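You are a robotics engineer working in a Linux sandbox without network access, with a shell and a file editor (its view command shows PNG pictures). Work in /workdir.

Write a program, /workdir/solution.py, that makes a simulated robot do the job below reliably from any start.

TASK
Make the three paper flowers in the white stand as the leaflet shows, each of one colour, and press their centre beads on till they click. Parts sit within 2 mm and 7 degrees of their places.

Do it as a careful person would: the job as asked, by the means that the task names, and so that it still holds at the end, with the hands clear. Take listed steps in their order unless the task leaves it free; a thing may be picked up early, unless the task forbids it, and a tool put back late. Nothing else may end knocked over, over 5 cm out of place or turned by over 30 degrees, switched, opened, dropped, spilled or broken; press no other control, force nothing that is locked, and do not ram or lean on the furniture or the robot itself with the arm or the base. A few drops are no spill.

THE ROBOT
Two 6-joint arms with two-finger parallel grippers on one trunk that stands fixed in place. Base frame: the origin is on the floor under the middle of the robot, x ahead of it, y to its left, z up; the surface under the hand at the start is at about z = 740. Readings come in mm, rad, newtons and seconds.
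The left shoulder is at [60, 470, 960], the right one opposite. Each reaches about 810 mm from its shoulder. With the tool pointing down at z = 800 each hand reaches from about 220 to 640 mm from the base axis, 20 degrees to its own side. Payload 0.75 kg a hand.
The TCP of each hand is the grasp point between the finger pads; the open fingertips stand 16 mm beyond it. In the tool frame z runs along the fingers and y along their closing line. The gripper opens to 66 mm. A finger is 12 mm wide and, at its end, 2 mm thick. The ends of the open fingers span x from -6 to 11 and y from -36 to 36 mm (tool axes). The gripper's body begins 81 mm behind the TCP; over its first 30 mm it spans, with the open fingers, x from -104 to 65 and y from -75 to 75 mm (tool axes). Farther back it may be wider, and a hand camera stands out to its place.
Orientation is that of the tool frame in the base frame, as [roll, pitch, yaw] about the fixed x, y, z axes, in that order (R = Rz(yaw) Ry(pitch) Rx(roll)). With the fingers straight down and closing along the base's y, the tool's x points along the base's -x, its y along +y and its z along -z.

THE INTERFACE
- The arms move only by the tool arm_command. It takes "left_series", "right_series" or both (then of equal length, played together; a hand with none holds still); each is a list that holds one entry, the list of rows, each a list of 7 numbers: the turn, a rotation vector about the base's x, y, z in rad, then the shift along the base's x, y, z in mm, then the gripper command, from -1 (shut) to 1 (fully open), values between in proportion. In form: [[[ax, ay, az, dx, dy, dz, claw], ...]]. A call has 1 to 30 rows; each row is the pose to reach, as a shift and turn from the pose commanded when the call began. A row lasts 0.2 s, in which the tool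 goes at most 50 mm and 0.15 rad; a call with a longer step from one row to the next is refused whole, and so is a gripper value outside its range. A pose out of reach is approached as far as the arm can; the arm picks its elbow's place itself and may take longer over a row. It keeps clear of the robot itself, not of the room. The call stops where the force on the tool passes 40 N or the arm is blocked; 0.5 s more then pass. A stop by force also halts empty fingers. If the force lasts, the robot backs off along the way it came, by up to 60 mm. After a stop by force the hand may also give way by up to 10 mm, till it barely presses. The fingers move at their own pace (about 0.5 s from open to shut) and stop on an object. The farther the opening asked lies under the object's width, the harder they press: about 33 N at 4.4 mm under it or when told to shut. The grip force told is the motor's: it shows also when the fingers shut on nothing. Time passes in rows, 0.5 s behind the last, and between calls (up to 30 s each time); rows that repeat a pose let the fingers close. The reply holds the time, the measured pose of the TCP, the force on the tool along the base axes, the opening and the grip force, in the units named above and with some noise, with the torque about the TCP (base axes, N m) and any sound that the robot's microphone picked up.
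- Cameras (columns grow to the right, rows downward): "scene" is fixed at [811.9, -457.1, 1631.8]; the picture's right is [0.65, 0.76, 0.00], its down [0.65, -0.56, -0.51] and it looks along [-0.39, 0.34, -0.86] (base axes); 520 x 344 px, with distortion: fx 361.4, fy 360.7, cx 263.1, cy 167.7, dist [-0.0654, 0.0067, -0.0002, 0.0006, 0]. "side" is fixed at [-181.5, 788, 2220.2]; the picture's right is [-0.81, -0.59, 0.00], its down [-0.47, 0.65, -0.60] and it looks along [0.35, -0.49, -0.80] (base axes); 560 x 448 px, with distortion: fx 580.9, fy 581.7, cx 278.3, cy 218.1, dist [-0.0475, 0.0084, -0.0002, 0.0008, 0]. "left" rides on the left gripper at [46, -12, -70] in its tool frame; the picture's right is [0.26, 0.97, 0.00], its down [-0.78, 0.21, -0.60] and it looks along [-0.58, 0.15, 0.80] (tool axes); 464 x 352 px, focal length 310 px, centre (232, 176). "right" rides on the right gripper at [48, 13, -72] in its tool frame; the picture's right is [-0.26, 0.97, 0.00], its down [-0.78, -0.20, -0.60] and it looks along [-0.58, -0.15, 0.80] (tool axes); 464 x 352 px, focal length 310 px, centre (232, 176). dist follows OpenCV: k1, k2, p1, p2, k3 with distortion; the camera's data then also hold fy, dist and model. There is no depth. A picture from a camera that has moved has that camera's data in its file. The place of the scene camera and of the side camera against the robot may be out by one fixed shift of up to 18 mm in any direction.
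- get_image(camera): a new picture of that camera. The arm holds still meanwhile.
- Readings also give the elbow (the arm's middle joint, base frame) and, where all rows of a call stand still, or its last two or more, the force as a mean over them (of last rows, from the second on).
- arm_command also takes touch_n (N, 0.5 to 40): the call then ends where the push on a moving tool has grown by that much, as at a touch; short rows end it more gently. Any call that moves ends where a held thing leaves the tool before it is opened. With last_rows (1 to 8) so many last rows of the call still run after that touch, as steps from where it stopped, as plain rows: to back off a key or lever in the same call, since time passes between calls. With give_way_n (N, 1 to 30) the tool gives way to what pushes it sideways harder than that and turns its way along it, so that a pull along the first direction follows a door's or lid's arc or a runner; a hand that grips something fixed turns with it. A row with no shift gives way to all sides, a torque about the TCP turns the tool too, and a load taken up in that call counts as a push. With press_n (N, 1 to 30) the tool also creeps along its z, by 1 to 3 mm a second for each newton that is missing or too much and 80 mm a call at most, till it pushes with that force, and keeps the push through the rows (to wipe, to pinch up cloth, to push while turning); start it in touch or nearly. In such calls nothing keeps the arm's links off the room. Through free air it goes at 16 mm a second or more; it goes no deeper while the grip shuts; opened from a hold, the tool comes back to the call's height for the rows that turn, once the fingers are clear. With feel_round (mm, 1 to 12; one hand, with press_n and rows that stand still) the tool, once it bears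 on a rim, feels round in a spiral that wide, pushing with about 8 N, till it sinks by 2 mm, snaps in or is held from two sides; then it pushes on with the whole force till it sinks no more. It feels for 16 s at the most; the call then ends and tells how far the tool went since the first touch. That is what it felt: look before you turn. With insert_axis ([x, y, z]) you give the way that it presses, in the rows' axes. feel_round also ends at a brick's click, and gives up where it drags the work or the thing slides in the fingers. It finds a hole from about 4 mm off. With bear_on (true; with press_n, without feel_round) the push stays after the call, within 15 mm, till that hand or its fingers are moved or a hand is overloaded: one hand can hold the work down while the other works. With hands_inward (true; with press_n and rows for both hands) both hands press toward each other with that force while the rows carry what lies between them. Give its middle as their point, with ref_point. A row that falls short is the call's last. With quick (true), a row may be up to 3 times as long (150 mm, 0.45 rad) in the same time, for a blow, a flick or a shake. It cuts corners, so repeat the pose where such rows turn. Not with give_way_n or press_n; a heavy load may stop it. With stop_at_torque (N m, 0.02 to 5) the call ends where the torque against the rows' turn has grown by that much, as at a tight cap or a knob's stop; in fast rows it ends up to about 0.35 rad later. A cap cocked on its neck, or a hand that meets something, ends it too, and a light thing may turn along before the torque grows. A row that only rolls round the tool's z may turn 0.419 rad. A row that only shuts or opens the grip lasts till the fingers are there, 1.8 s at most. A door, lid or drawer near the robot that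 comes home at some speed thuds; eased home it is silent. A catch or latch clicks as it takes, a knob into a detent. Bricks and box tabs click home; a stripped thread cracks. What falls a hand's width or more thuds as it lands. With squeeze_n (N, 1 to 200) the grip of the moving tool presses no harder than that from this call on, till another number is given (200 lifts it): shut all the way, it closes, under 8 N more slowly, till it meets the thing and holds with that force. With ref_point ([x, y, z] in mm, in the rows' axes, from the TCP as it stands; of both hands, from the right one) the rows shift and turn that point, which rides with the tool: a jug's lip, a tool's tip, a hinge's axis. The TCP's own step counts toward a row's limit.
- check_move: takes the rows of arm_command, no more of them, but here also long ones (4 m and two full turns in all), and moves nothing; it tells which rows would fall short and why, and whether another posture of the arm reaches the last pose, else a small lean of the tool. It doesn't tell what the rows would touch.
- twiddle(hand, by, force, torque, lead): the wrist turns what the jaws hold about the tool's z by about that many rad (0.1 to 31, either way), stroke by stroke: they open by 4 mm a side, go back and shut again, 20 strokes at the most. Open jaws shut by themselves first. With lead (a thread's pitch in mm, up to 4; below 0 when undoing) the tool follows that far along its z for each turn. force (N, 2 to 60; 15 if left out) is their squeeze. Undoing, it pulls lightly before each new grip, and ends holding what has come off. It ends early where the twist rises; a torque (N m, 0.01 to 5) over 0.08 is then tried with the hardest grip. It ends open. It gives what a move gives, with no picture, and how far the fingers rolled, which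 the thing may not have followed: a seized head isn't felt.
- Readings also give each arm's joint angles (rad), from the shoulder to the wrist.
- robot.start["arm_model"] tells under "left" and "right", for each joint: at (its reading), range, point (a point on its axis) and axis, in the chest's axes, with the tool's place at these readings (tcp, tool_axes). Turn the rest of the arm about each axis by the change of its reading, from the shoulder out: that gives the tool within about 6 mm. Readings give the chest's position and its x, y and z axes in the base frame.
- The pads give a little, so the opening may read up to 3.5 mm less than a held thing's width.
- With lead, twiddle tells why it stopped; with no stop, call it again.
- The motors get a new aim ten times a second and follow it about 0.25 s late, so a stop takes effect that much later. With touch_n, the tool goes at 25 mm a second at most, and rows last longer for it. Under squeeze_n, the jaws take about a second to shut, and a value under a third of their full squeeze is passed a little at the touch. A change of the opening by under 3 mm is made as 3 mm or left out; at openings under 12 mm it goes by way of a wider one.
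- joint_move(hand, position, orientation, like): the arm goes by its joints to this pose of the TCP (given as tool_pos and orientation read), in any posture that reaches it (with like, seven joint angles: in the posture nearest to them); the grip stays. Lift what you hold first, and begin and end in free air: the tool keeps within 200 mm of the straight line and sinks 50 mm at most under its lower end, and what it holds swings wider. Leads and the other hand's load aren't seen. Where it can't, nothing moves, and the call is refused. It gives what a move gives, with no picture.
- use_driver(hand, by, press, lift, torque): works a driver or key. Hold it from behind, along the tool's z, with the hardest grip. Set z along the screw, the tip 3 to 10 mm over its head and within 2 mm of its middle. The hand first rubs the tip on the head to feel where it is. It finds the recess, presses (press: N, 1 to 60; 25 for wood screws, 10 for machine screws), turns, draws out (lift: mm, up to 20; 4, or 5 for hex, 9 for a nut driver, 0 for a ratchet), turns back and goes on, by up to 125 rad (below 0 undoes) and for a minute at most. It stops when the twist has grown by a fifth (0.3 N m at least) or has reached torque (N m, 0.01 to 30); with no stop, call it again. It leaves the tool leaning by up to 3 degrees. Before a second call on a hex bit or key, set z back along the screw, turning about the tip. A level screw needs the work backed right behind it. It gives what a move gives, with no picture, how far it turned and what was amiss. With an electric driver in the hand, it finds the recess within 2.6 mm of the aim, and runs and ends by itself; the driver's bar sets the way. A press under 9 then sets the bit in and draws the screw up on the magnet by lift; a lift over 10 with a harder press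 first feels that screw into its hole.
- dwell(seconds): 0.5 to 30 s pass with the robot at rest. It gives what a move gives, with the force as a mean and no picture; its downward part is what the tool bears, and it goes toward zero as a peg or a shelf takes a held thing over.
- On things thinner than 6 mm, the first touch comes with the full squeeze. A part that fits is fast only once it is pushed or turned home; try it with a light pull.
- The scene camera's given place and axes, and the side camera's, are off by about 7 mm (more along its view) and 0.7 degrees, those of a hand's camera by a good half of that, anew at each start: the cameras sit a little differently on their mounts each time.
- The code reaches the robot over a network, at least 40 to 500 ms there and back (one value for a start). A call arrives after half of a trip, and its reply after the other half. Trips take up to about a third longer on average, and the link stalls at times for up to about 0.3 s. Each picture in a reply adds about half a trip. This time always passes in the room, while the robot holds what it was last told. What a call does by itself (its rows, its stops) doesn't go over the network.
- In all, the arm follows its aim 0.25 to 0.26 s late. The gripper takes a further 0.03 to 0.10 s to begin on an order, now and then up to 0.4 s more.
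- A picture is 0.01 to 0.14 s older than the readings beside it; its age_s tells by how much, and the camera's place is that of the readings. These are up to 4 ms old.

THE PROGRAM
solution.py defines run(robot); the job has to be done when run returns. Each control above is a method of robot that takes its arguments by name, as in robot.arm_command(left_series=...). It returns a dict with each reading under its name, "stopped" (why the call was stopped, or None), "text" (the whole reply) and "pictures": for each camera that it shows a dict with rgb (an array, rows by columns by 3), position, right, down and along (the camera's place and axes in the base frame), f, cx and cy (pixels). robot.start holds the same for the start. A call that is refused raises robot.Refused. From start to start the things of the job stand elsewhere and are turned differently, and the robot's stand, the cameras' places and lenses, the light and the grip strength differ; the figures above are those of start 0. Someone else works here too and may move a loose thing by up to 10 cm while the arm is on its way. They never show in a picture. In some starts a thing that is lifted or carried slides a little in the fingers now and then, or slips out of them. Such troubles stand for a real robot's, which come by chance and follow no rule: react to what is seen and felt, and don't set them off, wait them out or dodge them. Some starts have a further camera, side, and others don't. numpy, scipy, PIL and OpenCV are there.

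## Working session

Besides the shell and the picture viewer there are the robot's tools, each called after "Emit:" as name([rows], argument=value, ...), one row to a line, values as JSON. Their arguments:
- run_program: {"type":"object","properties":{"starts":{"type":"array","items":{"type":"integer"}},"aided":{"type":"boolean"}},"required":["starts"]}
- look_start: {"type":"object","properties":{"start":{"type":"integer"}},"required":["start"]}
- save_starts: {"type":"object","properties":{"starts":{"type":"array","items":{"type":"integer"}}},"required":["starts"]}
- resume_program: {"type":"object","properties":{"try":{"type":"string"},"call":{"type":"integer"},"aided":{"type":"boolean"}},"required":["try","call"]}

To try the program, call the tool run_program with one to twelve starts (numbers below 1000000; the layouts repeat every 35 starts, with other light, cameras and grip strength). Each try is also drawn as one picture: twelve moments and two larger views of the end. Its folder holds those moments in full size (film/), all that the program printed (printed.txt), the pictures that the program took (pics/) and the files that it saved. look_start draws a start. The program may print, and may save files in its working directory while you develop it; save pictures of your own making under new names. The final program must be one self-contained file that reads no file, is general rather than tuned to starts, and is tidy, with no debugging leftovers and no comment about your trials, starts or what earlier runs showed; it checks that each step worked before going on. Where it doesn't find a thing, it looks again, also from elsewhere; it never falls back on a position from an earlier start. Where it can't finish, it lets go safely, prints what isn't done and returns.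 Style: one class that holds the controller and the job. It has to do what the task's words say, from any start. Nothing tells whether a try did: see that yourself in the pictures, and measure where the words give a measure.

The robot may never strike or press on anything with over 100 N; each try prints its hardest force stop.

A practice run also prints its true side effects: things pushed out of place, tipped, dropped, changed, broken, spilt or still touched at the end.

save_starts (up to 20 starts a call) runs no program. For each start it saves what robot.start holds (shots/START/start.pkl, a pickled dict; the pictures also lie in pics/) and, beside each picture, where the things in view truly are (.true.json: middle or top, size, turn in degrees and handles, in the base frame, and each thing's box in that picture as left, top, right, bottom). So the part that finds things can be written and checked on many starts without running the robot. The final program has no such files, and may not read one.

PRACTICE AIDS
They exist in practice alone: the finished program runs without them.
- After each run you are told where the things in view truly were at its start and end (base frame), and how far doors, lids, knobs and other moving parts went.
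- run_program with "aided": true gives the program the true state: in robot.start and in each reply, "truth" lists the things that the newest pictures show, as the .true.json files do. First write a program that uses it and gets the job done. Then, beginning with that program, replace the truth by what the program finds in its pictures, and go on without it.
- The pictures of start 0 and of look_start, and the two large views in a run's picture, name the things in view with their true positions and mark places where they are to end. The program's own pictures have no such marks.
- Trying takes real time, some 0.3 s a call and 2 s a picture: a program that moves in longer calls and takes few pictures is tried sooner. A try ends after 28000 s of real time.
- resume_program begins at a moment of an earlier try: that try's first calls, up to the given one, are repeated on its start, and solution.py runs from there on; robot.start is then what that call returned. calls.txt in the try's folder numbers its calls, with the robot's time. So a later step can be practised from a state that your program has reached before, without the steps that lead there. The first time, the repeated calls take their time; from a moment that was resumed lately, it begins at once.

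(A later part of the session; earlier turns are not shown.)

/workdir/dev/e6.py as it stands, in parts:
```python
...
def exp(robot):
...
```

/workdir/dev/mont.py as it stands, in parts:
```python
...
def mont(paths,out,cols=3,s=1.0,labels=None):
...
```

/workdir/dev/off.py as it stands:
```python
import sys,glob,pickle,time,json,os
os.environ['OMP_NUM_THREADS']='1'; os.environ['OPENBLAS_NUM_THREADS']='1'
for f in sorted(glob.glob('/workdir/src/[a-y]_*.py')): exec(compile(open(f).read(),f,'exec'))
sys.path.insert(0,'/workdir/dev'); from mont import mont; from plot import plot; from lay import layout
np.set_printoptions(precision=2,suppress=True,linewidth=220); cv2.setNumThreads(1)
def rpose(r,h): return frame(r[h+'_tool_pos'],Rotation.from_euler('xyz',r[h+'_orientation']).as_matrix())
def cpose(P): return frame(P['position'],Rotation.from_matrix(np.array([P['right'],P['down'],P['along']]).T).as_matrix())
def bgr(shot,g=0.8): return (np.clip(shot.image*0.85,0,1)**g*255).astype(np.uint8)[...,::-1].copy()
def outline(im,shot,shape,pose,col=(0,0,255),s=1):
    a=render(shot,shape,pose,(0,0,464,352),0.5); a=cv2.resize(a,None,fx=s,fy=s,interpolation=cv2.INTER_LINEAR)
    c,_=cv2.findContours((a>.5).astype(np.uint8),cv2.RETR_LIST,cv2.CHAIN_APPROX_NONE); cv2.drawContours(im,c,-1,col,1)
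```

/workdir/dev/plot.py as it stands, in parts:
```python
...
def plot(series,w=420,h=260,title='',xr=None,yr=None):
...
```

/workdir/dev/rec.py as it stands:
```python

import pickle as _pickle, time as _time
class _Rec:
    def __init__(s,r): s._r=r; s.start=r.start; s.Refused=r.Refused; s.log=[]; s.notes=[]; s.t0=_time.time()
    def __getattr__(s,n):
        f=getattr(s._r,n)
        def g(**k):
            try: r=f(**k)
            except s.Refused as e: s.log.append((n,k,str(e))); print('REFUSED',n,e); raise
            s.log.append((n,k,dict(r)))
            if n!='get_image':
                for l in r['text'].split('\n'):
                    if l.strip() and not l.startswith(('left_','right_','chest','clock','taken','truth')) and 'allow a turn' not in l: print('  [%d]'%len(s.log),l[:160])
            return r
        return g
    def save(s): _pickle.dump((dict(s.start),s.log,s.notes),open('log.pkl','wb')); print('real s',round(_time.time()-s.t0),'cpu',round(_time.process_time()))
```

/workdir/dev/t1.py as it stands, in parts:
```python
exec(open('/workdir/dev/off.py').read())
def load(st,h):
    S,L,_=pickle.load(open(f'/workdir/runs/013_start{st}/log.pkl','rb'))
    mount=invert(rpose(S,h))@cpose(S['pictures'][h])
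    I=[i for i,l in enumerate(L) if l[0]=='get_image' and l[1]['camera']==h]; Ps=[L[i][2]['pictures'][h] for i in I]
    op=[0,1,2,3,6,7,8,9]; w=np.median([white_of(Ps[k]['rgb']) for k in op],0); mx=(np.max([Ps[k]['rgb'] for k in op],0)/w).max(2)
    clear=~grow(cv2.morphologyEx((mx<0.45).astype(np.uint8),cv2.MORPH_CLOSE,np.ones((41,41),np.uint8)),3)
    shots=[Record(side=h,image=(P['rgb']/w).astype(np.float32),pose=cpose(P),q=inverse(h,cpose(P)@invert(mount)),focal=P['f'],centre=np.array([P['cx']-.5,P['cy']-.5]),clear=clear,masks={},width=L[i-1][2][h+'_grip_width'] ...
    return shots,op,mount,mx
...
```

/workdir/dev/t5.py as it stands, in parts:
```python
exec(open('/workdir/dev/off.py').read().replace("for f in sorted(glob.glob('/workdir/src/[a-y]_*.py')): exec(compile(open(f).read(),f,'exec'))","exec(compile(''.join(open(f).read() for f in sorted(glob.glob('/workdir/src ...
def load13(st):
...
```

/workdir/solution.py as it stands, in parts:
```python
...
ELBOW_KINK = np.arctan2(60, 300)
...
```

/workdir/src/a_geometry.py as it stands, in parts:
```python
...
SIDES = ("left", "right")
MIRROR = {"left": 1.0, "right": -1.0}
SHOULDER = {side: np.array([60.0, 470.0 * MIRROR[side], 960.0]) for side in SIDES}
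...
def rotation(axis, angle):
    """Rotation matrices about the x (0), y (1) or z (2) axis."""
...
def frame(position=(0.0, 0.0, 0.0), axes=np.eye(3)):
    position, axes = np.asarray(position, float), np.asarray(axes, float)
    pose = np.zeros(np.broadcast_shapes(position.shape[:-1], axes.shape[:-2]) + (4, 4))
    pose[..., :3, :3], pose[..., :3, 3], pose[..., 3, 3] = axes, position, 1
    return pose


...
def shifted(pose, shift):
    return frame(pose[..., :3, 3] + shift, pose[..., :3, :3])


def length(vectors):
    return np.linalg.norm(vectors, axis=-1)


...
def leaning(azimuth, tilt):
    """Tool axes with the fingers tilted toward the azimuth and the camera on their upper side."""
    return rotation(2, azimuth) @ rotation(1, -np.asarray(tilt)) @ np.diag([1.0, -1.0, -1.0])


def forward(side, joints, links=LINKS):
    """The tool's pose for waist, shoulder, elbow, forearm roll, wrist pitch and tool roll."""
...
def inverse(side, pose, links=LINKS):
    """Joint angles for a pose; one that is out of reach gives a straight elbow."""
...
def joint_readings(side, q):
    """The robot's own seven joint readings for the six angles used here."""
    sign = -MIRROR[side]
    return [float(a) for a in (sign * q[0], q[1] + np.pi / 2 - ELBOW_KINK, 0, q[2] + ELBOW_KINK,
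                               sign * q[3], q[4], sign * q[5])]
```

View /workdir/view/a.png

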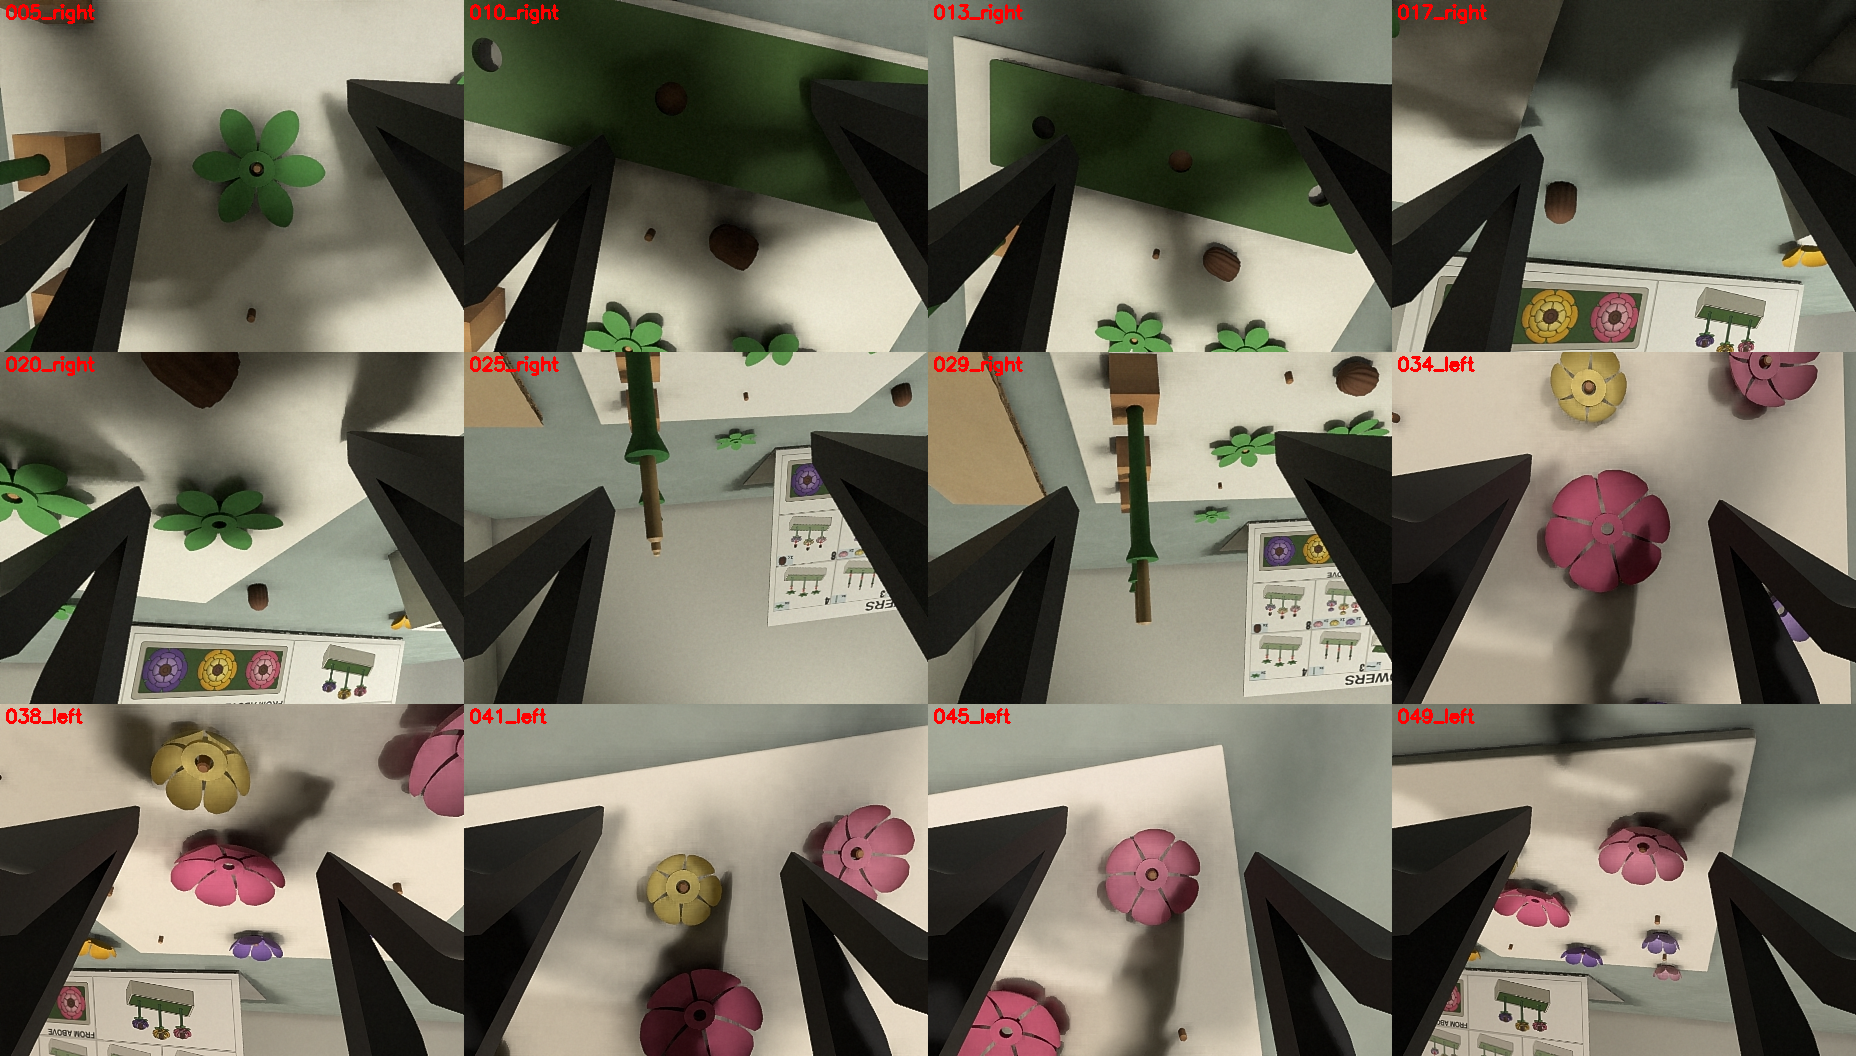

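View /workdir/view/b.png

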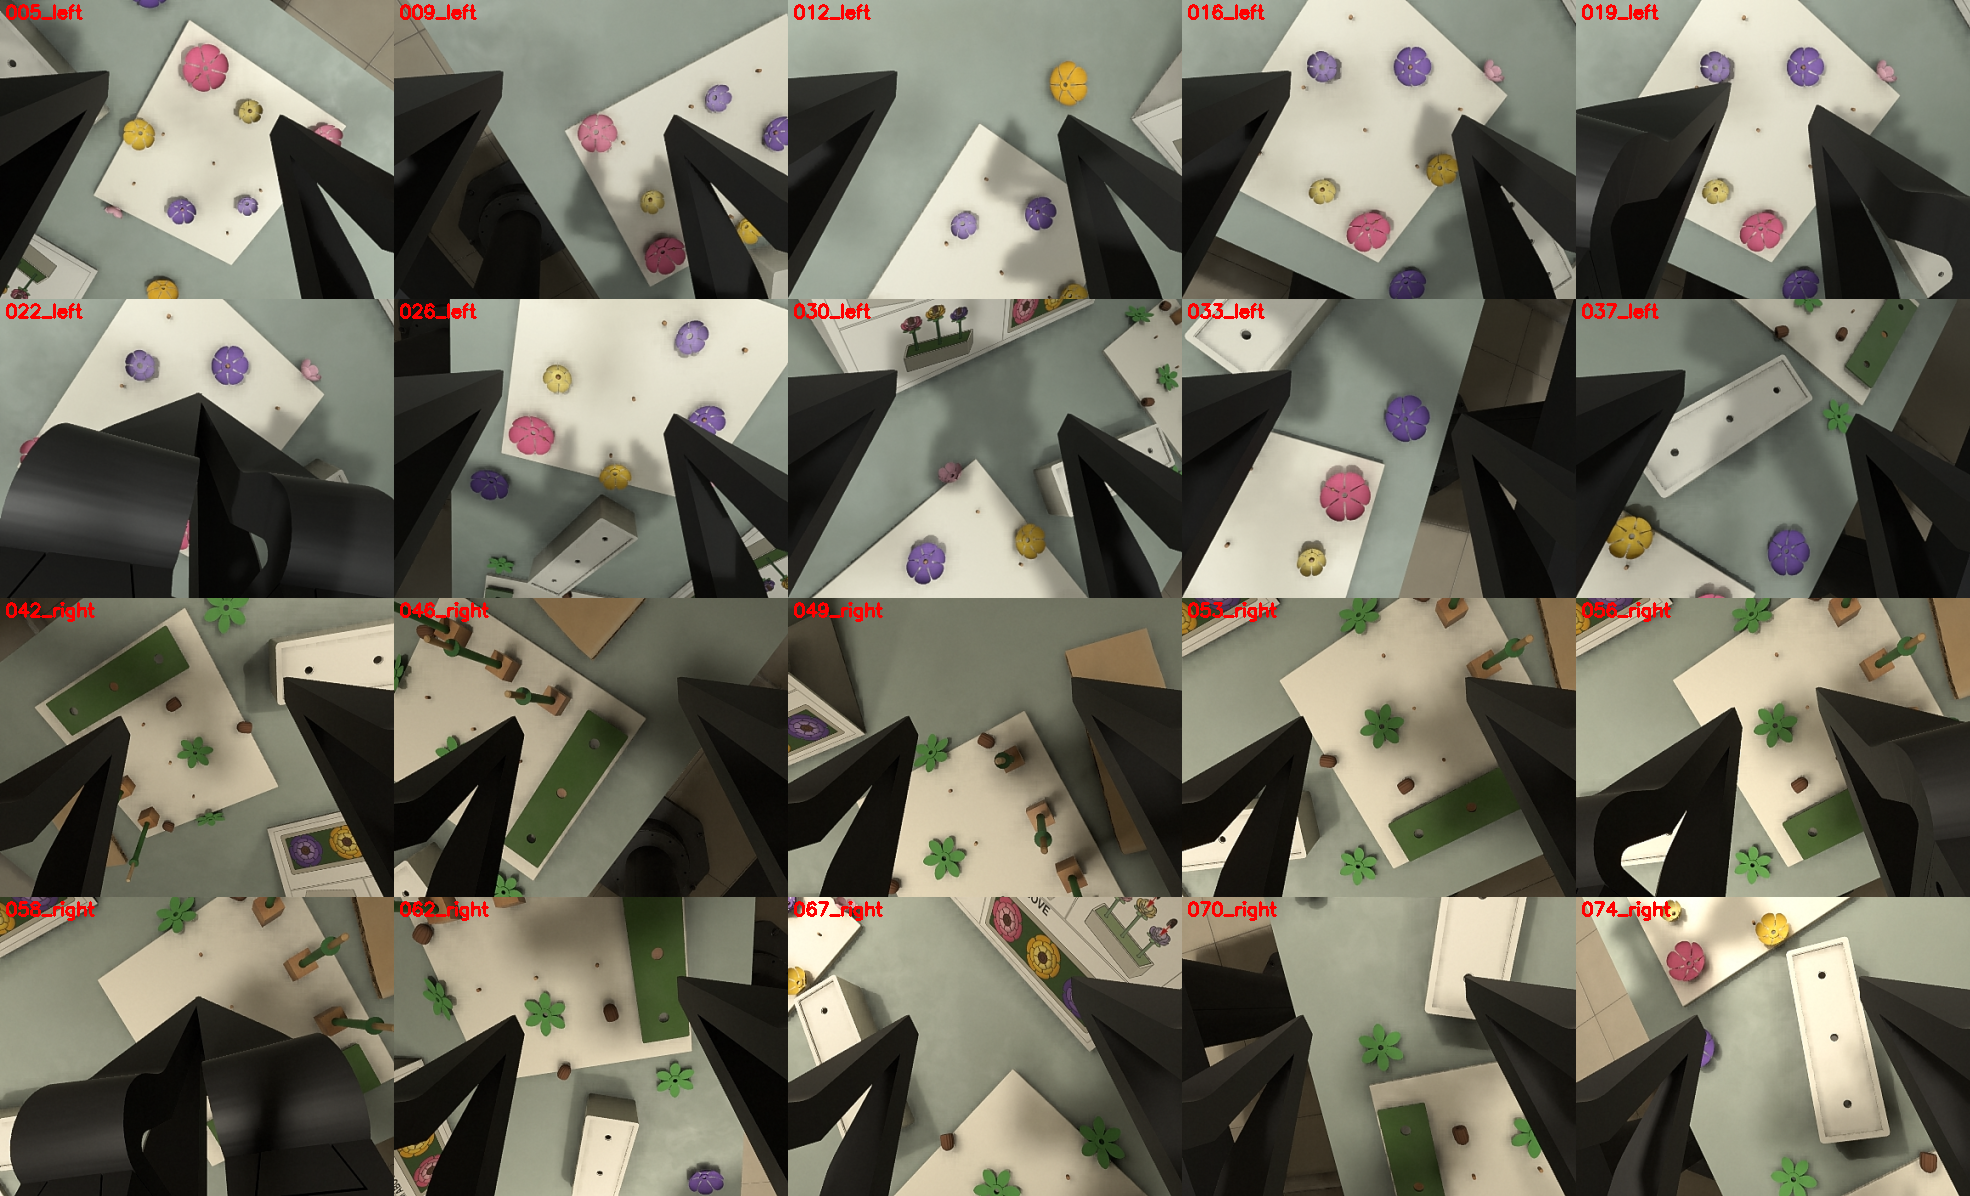

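```bash
cd /workdir; cat dev/e5.py; head -c 1500 dev/base2.py; python3 - <<'E'
import re
s=open('dev/off.py').read()
s=s.replace("for f in sorted(glob.glob('/workdir/src/[a-y]_*.py')): exec(compile(open(f).read(),f,'exec'))","open('/tmp/all.py','w').write(''.join(open(f).read() for f in sorted(glob.glob('/workdir/src/[a-y]_*.py')))); exec(compile(open('/tmp/all.py').read(),'/tmp/all.py','exec'))")
open('dev/off.py','w').write(s)
t=open('dev/t5.py').read().split('\n'); t[0]="exec(open('/workdir/dev/off.py').read())"; open('dev/t5.py','w').write('\n'.join(t))
E
head -30 runs/012_start0/calls.txt; python3 - <<'E'
exec(open('/workdir/dev/off.py').read())
S,L,_=pickle.load(open('/workdir/runs/013_start8/log.pkl','rb'))
print(L[3][2]['text']); print(L[3][2].keys()); print(L[4][2]['text']); print({k:v for k,v in L[4][2]['pictures']['left'].items() if k!='rgb'}); print(L[4][2].keys()); print(L[0][2]['text'][:300])
E
```

```text
def run(robot):
    b=B(robot); h='left'
    b.go('right',[330,-400,1050],tool(0,0))
    b.sync(h,[450,0,960],tool(-30,-33)); b.dwell(h,10)
    q0=b.qa[h].copy(); K=np.eye(6)[5]*0.05
    for j,st,n in((0,.0006,25),(2,.001,25),(3,.001,16),(4,.001,16)):
        e=np.eye(6)[j]
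        for i in list(range(n))+list(range(n,-1,-1)): b.play(h,[q0+e*st*i+K,q0+e*st*i],f'j{j}')
        b.dwell(h,10)
    rng=np.random.default_rng(0)
    for i in range(60):
        q=q0+rng.uniform(-1,1,6)*[.012,.03,.016,.015,.015,.015]
        b.play(h,[q+K,q],'rnd')
    b.save()
class B:
    def __init__(s,robot):
        s.r=robot; s.last=robot.start; s.grip={'left':1.,'right':1.}; s.log=[]
        s.aim={h:pose(s.last,h) for h in SH}; s.qa={h:ik(h,*s.aim[h]) for h in SH}
    def note(s,tag,h,r):
        s.log.append((tag,h,s.qa[h].copy(),{k:v for k,v in r.items() if k!='text'}))
        for l in r['text'].split('\n'):
            if not l.startswith(('left_','right_','chest','clock','taken')) and 'allow a turn' not in l: print(tag,l)
    def play(s,h,qs,tag='',grips=None,**k):
        for i in range(0,len(qs),30):
            p0,R0=s.aim[h]; rows=[]
            for j,q in enumerate(qs[i:i+30]):
                p,R=fk(h,q); rows.append([*map(float,Rot.from_matrix(R@R0.T).as_rotvec()),*map(float,p-p0),float(s.grip[h] if grips is None else grips[i+j])])
            s.last=s.r.arm_command(**{h+'_series':[rows]},**k); s.aim[h]=(p,R); s.qa[h]=np.array(q)
            if s.last['stopped']: print('STOP',s.last['stopped'])
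            s.note(tag,h,s.last)
    def goq(s,h,q,tag='',hold=2,step=30,**k):
        q0=s.qa[h]; n=1
        while True:
            P=[fk(h,q0+(q-q0)*i/n) for i in range(n+1)]
            if all(np.linalg.norm(a[0]-b[0])<step and Rot.from_matrix(a[1]@b[1].T).magnitude()<0.14 for a,b in zip(P,P[1:])) and np.abs(q-q0).max()/n<0.16: break
            n+=1
        s.play(h,[q0+(q-q0)*i/n for i in range(1,n+1)]+[q]*hold,tag,**k)
    def go(s,h,p,R,tag='',**k):
        q=ik(h,np.array(p,float),R)
        if abs(q[3])>1.9: q=ik(h,np.array(p,fl1 3.1 s arm_command
2 6.7 s joint_move
3 17.5 s dwell
4 18.7 s arm_command
5 19.9 s arm_command
6 21.2 s arm_command
7 22.4 s arm_command
8 23.6 s arm_command
9 24.8 s arm_command
10 26.1 s arm_command
11 27.3 s arm_command
12 28.5 s arm_command
13 29.7 s arm_command
14 30.9 s arm_command
15 32.1 s arm_command
16 33.4 s arm_command
17 34.6 s arm_command
18 35.8 s arm_command
19 37.0 s arm_command
20 38.2 s arm_command
21 39.5 s arm_command
22 40.9 s arm_command
23 42.1 s arm_command
24 43.3 s arm_command
25 44.6 s arm_command
26 45.8 s arm_command
27 47.0 s arm_command
28 48.2 s arm_command
29 49.5 s arm_command
30 50.9 s arm_command
taken
dict_keys(['stopped', 'text', 'taken', 'pictures'])
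clock: 7.6
left_tool_pos: [404.4, 169.8, 1001.9]
left_orientation: [3.119, -0.188, -2.91]
left_ft_force: [-5.3, 4.2, -2.5]
left_mean force: [-5.29, 4.22, -1.9]
left_torque: [0.03, -0.03, -0.05]
left_grip_width: 66.0
left_grasp_force: 0.0
left_joint angles: [0.66, 0.447, 0.0, 1.148, 0.133, 1.684, 0.895]
left_elbow: [205.1, 358.0, 1205.1]
right_tool_pos: [290.7, -448.9, 1075.8]
right_orientation: [-3.14, -0.014, -3.136]
right_ft_force: [2.7, 0.7, 1.2]
right_mean force: [2.92, 0.77, 1.41]
right_torque: [0.02, -0.01, -0.02]
right_grip_width: 66.0
right_grasp_force: 0.2
right_joint angles: [0.091, -0.41, 0.0, 1.923, 0.0, 1.642, 0.086]
right_elbow: [-5.0, -476.0, 1259.1]
left joints allow a turn about the tool's z of: [3.84, -2.094]
chest position: [-0.1, -0.1, 960.1]
chest axes: [[1.0, 0.0, 0.0], [0.0, 1.0, 0.0], [0.0, 0.0, 1.0]]Traceback (most recent call last):
  File "<stdin>", line 3, in <module>
KeyError: 'left'
```

```bash
cd /workdir; python3 - <<'E'
exec(open('/workdir/dev/off.py').read())
S,L,_=pickle.load(open('/workdir/runs/013_start8/log.pkl','rb'))
print([ (l[0]) for l in L[:8]]); 
i=[k for k,l in enumerate(L) if l[0]=='get_image'][0]
print(L[i][2]['text']); print(L[i][2].keys()); print({k:v for k,v in L[i][2]['pictures']['left'].items() if k!='rgb'}); print(L[2][2].keys()); print(L[2][2]['left_tool_pos'],L[2][2]['left_orientation'])
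D=pickle.load(open('/workdir/runs/012_start0/log.pkl','rb')); D=D if isinstance(D,list) else D[-1]
ims=[]
for j,tag in((0,'j0'),(2,'j2'),(3,'j3'),(4,'j4')):
    R=[d for d in D if d[0]==tag]; c=np.array([d[2][j] for d in R])*1e3; m=np.array([inverse('left',rpose(d[3],'left'))[j] for d in R])*1e3
    ims.append(plot([(c-c[0],m-c[0])],title=tag))
R=[d for d in D if d[0]=='rnd']; C=np.array([d[2] for d in R])*1e3; M=np.array([inverse('left',rpose(d[3],'left')) for d in R])*1e3
for j in range(5): ims.append(plot([(M[:-1,j]-C[1:,j],M[1:,j]-C[1:,j],0)],title='lag before/after j%d'%j))
mont(ims,'view/a.png',3)
E
```

```text
['joint_move', 'joint_move', 'arm_command', 'get_image', 'arm_command', 'arm_command', 'get_image', 'arm_command']
taken
dict_keys(['stopped', 'text', 'taken', 'pictures'])
{'position': array([ 375.1,  147.4, 1080.9]), 'right': array([-0.46,  0.88,  0.07]), 'down': array([0.81, 0.39, 0.45]), 'along': array([ 0.37,  0.26, -0.89]), 'f': 310.3, 'cx': 232.0, 'cy': 176.0, 'age_s': 0.028}
dict_keys(['stopped', 'text', 'clock', 'left_tool_pos', 'left_orientation', 'left_ft_force', 'left_mean force', 'left_torque', 'left_grip_width', 'left_grasp_force', 'left_joint angles', 'left_elbow', 'right_tool_pos', 'right_orientation', 'right_ft_force', 'right_mean force', 'right_torque', 'right_grip_width', 'right_grasp_force', 'right_joint angles', 'right_elbow', "left joints allow a turn about the tool's z of", 'chest position', 'chest axes', 'pictures'])
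[404.3, 169.9, 1001.8] [3.119, -0.188, -2.91]
```

View /workdir/view/a.png

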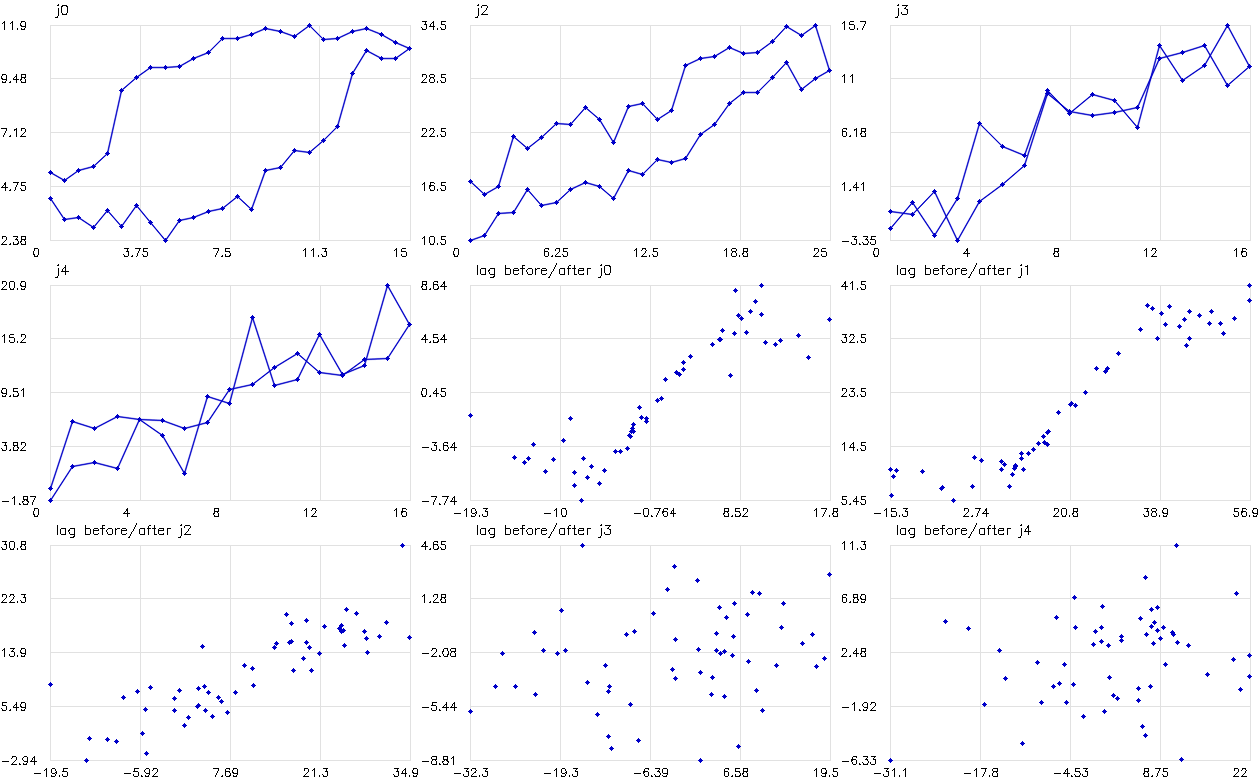

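```bash
cd /workdir; cat > dev/e7.py <<'E'
def rpose(r,h): return frame(r[h+'_tool_pos'],Rotation.from_euler('xyz',r[h+'_orientation']).as_matrix())
def run(robot):
    r=_Rec(robot); rng=np.random.default_rng(int(robot.start['left_tool_pos'][0]*10))
    try:
        def sync(h,T): r.joint_move(hand=h,position=list(T[:3,3]),orientation=list(Rotation.from_matrix(T[:3,:3]).as_euler('xyz')),like=joint_readings(h,inverse(h,T)))
        A={}
        for h in SIDES:
            az=MIRROR[h]*rng.uniform(-0.45,-0.3); d=rng.uniform(520,620)
            A[h]=frame(SHOULDER[h]+[d*np.cos(az),d*np.sin(az),-30],leaning(az+rng.choice([-1,1])*rng.uniform(.3,.6),.58)); sync(h,A[h])
        off={h:np.zeros(3) for h in SIDES}; r.notes.append(A)
        for i in range(170):
            k={}; n=int(rng.choice([1,2,3,10],p=[.4,.3,.2,.1]))
            for h in SIDES:
                s=rng.choice([1.5,4,10]); d=rng.normal(0,1,3)*s*[.6,.6,1.2]-0.15*off[h]; off[h]=off[h]+d
                k[h+'_series']=[[[0,0,0,*map(float,d),1]]*n]
            r.arm_command(**k)
    finally: r.save()
E
cat src/a_geometry.py dev/rec.py dev/e7.py > solution.py
```

```text
(no output)
```

Emit:
run_program(starts=[0,8])

```text
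start 0: the program ran to its end; ended at 232 s after 172 calls; force stops 0; side effects: none; picture: runs/014_start0/film.png
truly, at the start (base frame, mm): white flower stand middle [457.0, -30.0, 763.0], turned -87.0 degrees; moss card middle [382.0, -300.0, 757.0], turned -90.0 degrees; flower stem middle [585.0, -385.0, 811.0], turned -90.0 degrees; leaf collar middle [693.0, -280.0, 744.0], turned -164.0 degrees; large petal cup middle [471.0, 254.0, 754.0], turned 89.0 degrees; middle petal cup middle [413.0, 342.0, 754.0], turned -77.0 degrees; small petal cup middle [631.0, 329.0, 754.0], turned 91.0 degrees; flower stem middle [515.0, -385.0, 811.0], turned -90.0 degrees; leaf collar middle [515.0, -300.0, 752.0], turned -90.0 degrees; large petal cup middle [610.0, 73.0, 746.0], turned 174.0 degrees; middle petal cup middle [458.0, 143.0, 754.0], turned -44.0 degrees; small petal cup middle [408.0, 260.0, 754.0], turned -49.0 degrees; flower stem middle [445.0, -385.0, 811.0], turned -90.0 degrees; leaf collar middle [502.0, -227.0, 752.0], turned 176.0 degrees; large petal cup middle [377.0, 130.0, 751.0], turned 54.0 degrees; middle petal cup middle [584.0, 249.0, 754.0], turned -55.0 degrees
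truly, at the end (base frame, mm): white flower stand middle [457.0, -30.0, 763.0], turned -87.0 degrees; moss card middle [382.0, -300.0, 757.0], turned -90.0 degrees; flower stem middle [585.0, -385.0, 811.0], turned -90.0 degrees; leaf collar middle [693.0, -280.0, 744.0], turned -164.0 degrees; large petal cup middle [471.0, 254.0, 754.0], turned 89.0 degrees; middle petal cup middle [413.0, 342.0, 754.0], turned -77.0 degrees; small petal cup middle [631.0, 329.0, 754.0], turned 91.0 degrees; flower stem middle [515.0, -385.0, 811.0], turned -90.0 degrees; leaf collar middle [515.0, -300.0, 752.0], turned -90.0 degrees; large petal cup middle [610.0, 73.0, 746.0], turned 174.0 degrees; middle petal cup middle [458.0, 143.0, 754.0], turned -44.0 degrees; small petal cup middle [408.0, 260.0, 754.0], turned -49.0 degrees; flower stem middle [445.0, -385.0, 811.0], turned -90.0 degrees; leaf collar middle [502.0, -227.0, 752.0], turned 176.0 degrees; large petal cup middle [377.0, 130.0, 751.0], turned 54.0 degrees; middle petal cup middle [584.0, 249.0, 754.0], turned -55.0 degrees
real s 382 cpu 1

start 8: the program ran to its end; ended at 221 s after 172 calls; force stops 0; side effects: none; picture: runs/014_start8/film.png
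truly, at the start (base frame, mm): white flower stand middle [497.0, -19.0, 763.0], turned 70.0 degrees; moss card middle [382.0, -300.0, 757.0], turned -90.0 degrees; flower stem middle [585.0, -385.0, 811.0], turned -90.0 degrees; leaf collar middle [637.0, -299.0, 749.0], turned -20.0 degrees; large petal cup middle [387.0, 171.0, 755.0], turned -103.0 degrees; middle petal cup middle [380.0, 358.0, 754.0], turned -90.0 degrees; small petal cup middle [635.0, 164.0, 751.0], turned -92.0 degrees; flower stem middle [515.0, -385.0, 811.0], turned -90.0 degrees; leaf collar middle [516.0, -257.0, 752.0], turned -105.0 degrees; large petal cup middle [738.0, 305.0, 746.0], turned 156.0 degrees; middle petal cup middle [505.0, 141.0, 754.0], turned -39.0 degrees; small petal cup middle [402.0, 250.0, 754.0], turned -45.0 degrees; flower stem middle [445.0, -385.0, 811.0], turned -90.0 degrees; leaf collar middle [374.0, -135.0, 744.0], turned 25.0 degrees; large petal cup middle [340.0, 66.0, 746.0], turned -151.0 degrees; middle petal cup middle [578.0, 250.0, 754.0], turned -51.0 degrees
truly, at the end (base frame, mm): white flower stand middle [497.0, -19.0, 763.0], turned 70.0 degrees; moss card middle [382.0, -300.0, 757.0], turned -90.0 degrees; flower stem middle [585.0, -385.0, 811.0], turned -90.0 degrees; leaf collar middle [637.0, -299.0, 749.0], turned -20.0 degrees; large petal cup middle [387.0, 171.0, 755.0], turned -103.0 degrees; middle petal cup middle [380.0, 358.0, 754.0], turned -90.0 degrees; small petal cup middle [635.0, 164.0, 751.0], turned -92.0 degrees; flower stem middle [515.0, -385.0, 811.0], turned -90.0 degrees; leaf collar middle [516.0, -257.0, 752.0], turned -105.0 degrees; large petal cup middle [738.0, 305.0, 746.0], turned 156.0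 degrees; middle petal cup middle [505.0, 141.0, 754.0], turned -39.0 degrees; small petal cup middle [402.0, 250.0, 754.0], turned -45.0 degrees; flower stem middle [445.0, -385.0, 811.0], turned -90.0 degrees; leaf collar middle [374.0, -135.0, 744.0], turned 25.0 degrees; large petal cup middle [340.0, 66.0, 746.0], turned -151.0 degrees; middle petal cup middle [578.0, 250.0, 754.0], turned -51.0 degrees
real s 368 cpu 1
```

```bash
cd /workdir; cat > dev/t6.py <<'E'
exec(open('/workdir/dev/off.py').read())
DATA=[]
for st in (0,8):
    S,L,N=pickle.load(open(f'/workdir/runs/014_start{st}/log.pkl','rb'))
    for h in SIDES:
        A=N[0][h].copy(); C=[inverse(h,A)]; M=[inverse(h,rpose(L[1][2],h))]; T=[L[1][2]['clock']]
        for n,k,r in L[2:]:
            A=shifted(A,k[h+'_series'][0][-1][3:6]); C.append(inverse(h,A)); M.append(inverse(h,rpose(r,h))); T.append(r['clock'])
        DATA.append((h,np.array(C)*1e3,np.array(M)*1e3,np.array(T)))
if __name__=='__main__':
  ims=[]
  for h,C,M,T in DATA:
    for j in range(5):
        b=M[:-1,j]-C[1:,j]; a=M[1:,j]-C[1:,j]; lg=np.diff(T)>2
        ims.append(plot([(b[~lg],a[~lg],0),(b[lg],a[lg],0)],w=380,h=250,title='%s j%d'%(h,j)))
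    print(h,C[0])
  mont(ims,'view/a.png',5)
E
python3 dev/t6.py
```

```text
left [-538.62 -969.34 1363.34  538.15  800.86 2099.2 ]
right [ 241.83 -775.44 1035.3   427.5   866.2  2321.63]
left [-425.02 -801.44 1080.69  458.48  869.66 2252.78]
right [ 254.8  -736.09  965.85  424.2   899.34 2321.36]
```

View /workdir/view/a.png

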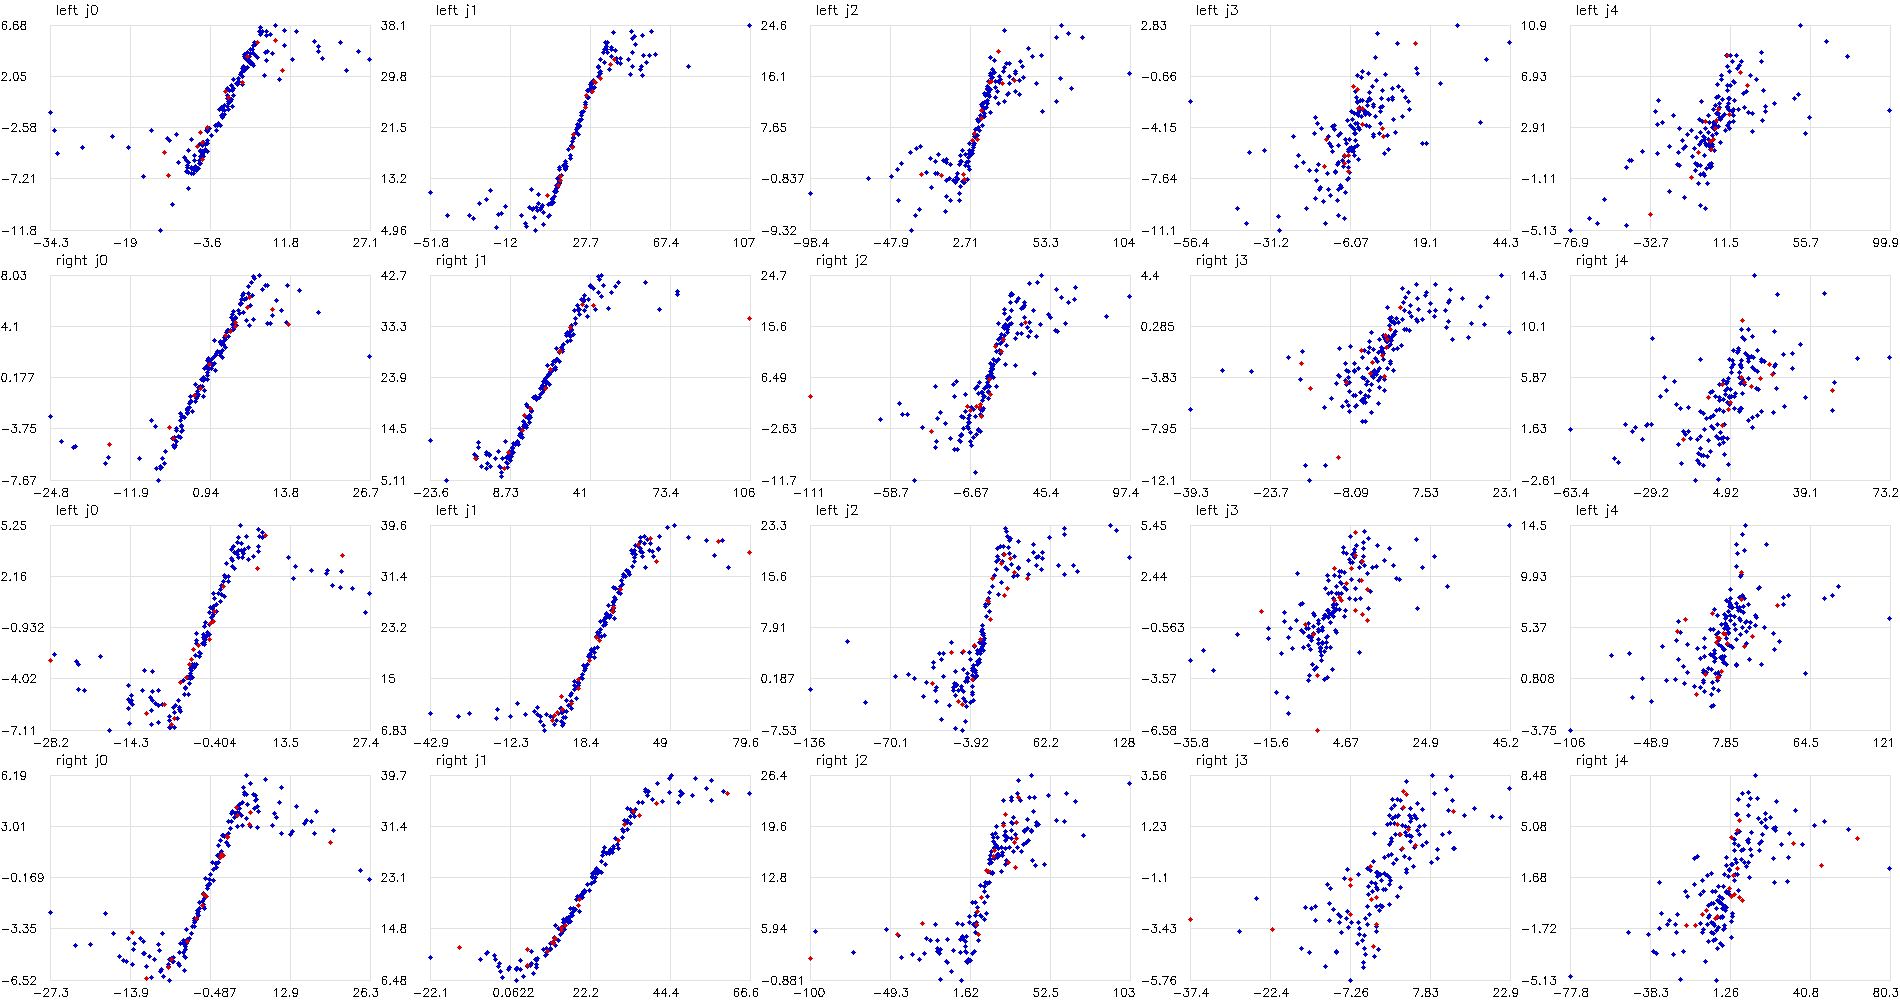

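```bash
cd /workdir; cat > dev/t7.py <<'E'
__name__='x'; exec(open('/workdir/dev/t6.py').read())
def pred(p,b,dt):
    mid,half,stat,tau,soft,over=p; x=b-mid
    crept=x*np.exp(-dt/tau); w=1/(1+np.exp(-(np.abs(x)-half-stat)/abs(soft)))
    return mid+(1-w)*crept+w*np.sign(x)*(half-over*np.abs(x))
for h,C,M,T in DATA:
    P=[];R=[]
    for j in range(6):
        b=M[:-1,j]-C[1:,j]; a=M[1:,j]-C[1:,j]; dt=np.diff(T)
        r=least_squares(lambda p:np.r_[pred(p,b,dt)-a,(p[3]-20)/30,(p[4]-.7)*2,(p[2]-2)/3],[np.median(a),np.std(a),2,20,.7,0],loss='soft_l1'); P.append(r.x); R.append(r.fun[:-3])
        x=np.abs(b-r.x[0]); st=x<r.x[1]
        print(h,j,r.x,'stuck sd %.2f moved sd %.2f'%(r.fun[:-3][st].std(),r.fun[:-3][~st].std()))
    R=np.array(R).T; E=forward(h,(M[1:]+R)/1e3)[:,:3,3]-forward(h,M[1:]/1e3)[:,:3,3]; D=np.diff(forward(h,M/1e3)[:,:3,3],axis=0)
    Rz=rotation(2,C[0,0]/1e3); E=E@Rz; D=D@Rz
    for lo,hi in((0,1),(1,3),(3,7),(7,99)):
        s=(length(D)>=lo)&(length(D)<hi); print('   moved',lo,hi,s.sum(),'err rad,tan,z',np.sqrt((E[s]**2).mean(0)))
E
python3 dev/t7.py
```

```text
left 0 [-0.29  5.99  0.86 15.41  0.54  0.08] stuck sd 0.64 moved sd 1.57
left 1 [20.52 11.83  4.02 18.09  0.21 -0.02] stuck sd 0.69 moved sd 1.77
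left 2 [ 7.87  7.37  3.09 23.34  0.05 -0.03] stuck sd 1.11 moved sd 3.02
left 3 [-4.63  1.12  1.71 19.7   0.9  -0.08] stuck sd 1.43 moved sd 1.88
left 4 [ 3.04  1.46  0.54 10.64  0.34 -0.04] stuck sd 0.97 moved sd 1.99
left 5 [ 0.57  4.86 -1.53  4.2   1.06 -0.04] stuck sd 1.81 moved sd 3.03
   moved 0 1 36 err rad,tan,z [0.52 0.22 0.6 ]
   moved 1 3 52 err rad,tan,z [0.37 0.3  0.63]
   moved 3 7 42 err rad,tan,z [0.61 0.47 0.79]
   moved 7 99 40 err rad,tan,z [0.71 0.77 0.86]
right 0 [-0.04  7.25  0.72 16.63  0.81  0.13] stuck sd 0.50 moved sd 1.38
right 1 [24.69 17.53  2.03 21.44  0.75  0.08] stuck sd 1.02 moved sd 1.96
right 2 [ 7.78  9.84  3.45 10.46  0.    0.01] stuck sd 2.14 moved sd 3.53
right 3 [-1.49  3.05  1.33  5.93  0.56  0.01] stuck sd 1.44 moved sd 1.94
right 4 [ 4.09  2.25  2.36  4.1   0.02 -0.01] stuck sd 1.99 moved sd 2.35
right 5 [-1.15  4.47 -0.09  7.53  0.01 -0.03] stuck sd 1.71 moved sd 2.46
   moved 0 1 37 err rad,tan,z [0.4  0.27 0.33]
   moved 1 3 64 err rad,tan,z [0.54 0.37 0.8 ]
   moved 3 7 39 err rad,tan,z [0.69 0.3  1.2 ]
   moved 7 99 30 err rad,tan,z [0.73 0.63 1.14]
left 0 [-1.    6.02 -0.64 10.57  0.63  0.14] stuck sd 0.48 moved sd 0.85
left 1 [22.68 13.61  0.36 26.09  0.47  0.  ] stuck sd 0.87 moved sd 1.30
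left 2 [ 8.86  9.18  1.4  15.01  0.12 -0.01] stuck sd 1.51 moved sd 2.72
left 3 [ 0.92  1.36  2.87  3.49  0.93 -0.05] stuck sd 1.16 moved sd 1.52
left 4 [ 4.39  2.05  0.4   1.23  0.89 -0.01] stuck sd 1.41 moved sd 2.45
left 5 [-2.72  4.99 -0.48  9.96  0.03 -0.02] stuck sd 1.31 moved sd 1.65
   moved 0 1 31 err rad,tan,z [0.34 0.24 0.43]
   moved 1 3 56 err rad,tan,z [0.36 0.24 0.54]
   moved 3 7 37 err rad,tan,z [0.46 0.38 0.81]
   moved 7 99 46 err rad,tan,z [0.41 0.39 0.79]
right 0 [-0.58  5.72 -0.32 13.91  1.01  0.13] stuck sd 0.45 moved sd 0.86
right 1 [23.02 14.41  0.29 27.73  0.26  0.02] stuck sd 0.78 moved sd 1.27
right 2 [11.29  6.66  0.58 12.7   0.29 -0.03] stuck sd 1.74 moved sd 2.64
right 3 [-0.84  1.73  0.59  5.91  0.96 -0.03] stuck sd 1.15 moved sd 1.22
right 4 [ 1.62  2.34  0.25  1.14  0.18 -0.02] stuck sd 1.65 moved sd 1.69
right 5 [-1.51  4.46  0.48  5.65  0.79 -0.04] stuck sd 1.57 moved sd 1.60
   moved 0 1 28 err rad,tan,z [0.26 0.21 0.37]
   moved 1 3 52 err rad,tan,z [0.36 0.32 0.59]
   moved 3 7 48 err rad,tan,z [0.47 0.32 0.87]
   moved 7 99 42 err rad,tan,z [0.4  0.41 0.72]/workdir/dev/t7.py:4: RuntimeWarning: overflow encountered in exp
  crept=x*np.exp(-dt/tau); w=1/(1+np.exp(-(np.abs(x)-half-stat)/abs(soft)))
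```

```bash
cd /workdir; cat > dev/t8.py <<'E'
exec(open('/workdir/dev/off.py').read())
def jr(h,r):
    a=np.array(r[h+'_joint angles']); s=-MIRROR[h]
    return np.array([s*a[0],a[1]-np.pi/2+ELBOW_KINK,a[3]-ELBOW_KINK,s*a[4],a[5],s*a[6]])
S,L,N=pickle.load(open(f'/workdir/runs/013_start8/log.pkl','rb'))
R=[l[2] for l in L[-30:] if l[0]=='arm_command']
print(np.array([r['left_tool_pos'] for r in R])[-8:].T); print(np.array([r['left_orientation'] for r in R])[-8:].T*1e3); print(np.array([r['left_joint angles'] for r in R])[-8:].T*1e3)
for st in (0,8):
    S,L,N=pickle.load(open(f'/workdir/runs/014_start{st}/log.pkl','rb'))
    for h in SIDES:
        A=np.array([jr(h,l[2]) for l in L[2:]]); P=np.array([rpose(l[2],h) for l in L[2:]]); B=inverse(h,P)
        print(h,'dq mean',(A-B).mean(0)*1e3,'sd',(A-B).std(0)*1e3); F=forward(h,A); print('   dpos',(F-P)[:,:3,3].mean(0),(F-P)[:,:3,3].std(0))
print(np.unique((A[:,0]*1e3).round(1)))
E
python3 dev/t8.py
```

```text
[[ 290.7  290.5  290.5  290.4  290.4  290.4  290.4  290.4]
 [ 450.1  450.2  450.2  450.2  450.2  450.3  450.3  450.3]
 [1075.6 1075.6 1075.6 1075.6 1075.6 1075.6 1075.6 1075.5]]
[[ 3138.  3138.  3138.  3138.  3138.  3138.  3138.  3138.]
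 [  -16.   -16.   -16.   -16.   -16.   -16.   -16.   -16.]
 [-3137. -3137. -3137. -3137. -3137. -3137. -3137. -3137.]]
[[  87.   87.   87.   87.   87.   87.   87.   87.]
 [-408. -410. -410. -410. -410. -410. -410. -410.]
 [   0.    0.    0.    0.    0.    0.    0.    0.]
 [1925. 1925. 1927. 1927. 1927. 1927. 1927. 1927.]
 [  -2.   -2.   -2.   -2.   -2.   -2.   -2.   -2.]
 [1642. 1642. 1642. 1642. 1642. 1642. 1642. 1642.]
 [  93.   93.   93.   91.   91.   91.   91.   91.]]
left dq mean [-0.12  1.31 -1.26  1.06 -0.48 -0.03] sd [0.68 0.73 0.99 1.23 1.24 1.43]
   dpos [ 0.4  -0.19 -0.15] [0.23 0.32 0.39]
right dq mean [ 0.1   1.48 -1.55  0.61 -0.4  -1.14] sd [0.63 0.84 1.32 1.07 1.31 1.28]
   dpos [ 0.36  0.22 -0.24] [0.28 0.32 0.46]
left dq mean [-0.15  1.5  -1.5   0.9  -0.34  0.13] sd [0.65 0.77 1.15 1.14 1.29 1.28]
   dpos [ 0.39 -0.16 -0.24] [0.22 0.33 0.42]
right dq mean [ 0.01  1.53 -1.66  0.62 -0.24 -1.07] sd [0.56 0.8  1.36 1.11 1.33 1.34]
   dpos [ 0.36  0.18 -0.25] [0.22 0.32 0.41]
[222. 227. 229. 230. 232. 236. 241. 243. 244. 246. 248. 250. 251. 253. 255. 257. 258. 260. 262. 264. 265. 267. 269. 272. 274. 276. 278. 279. 281. 283. 284.]
```

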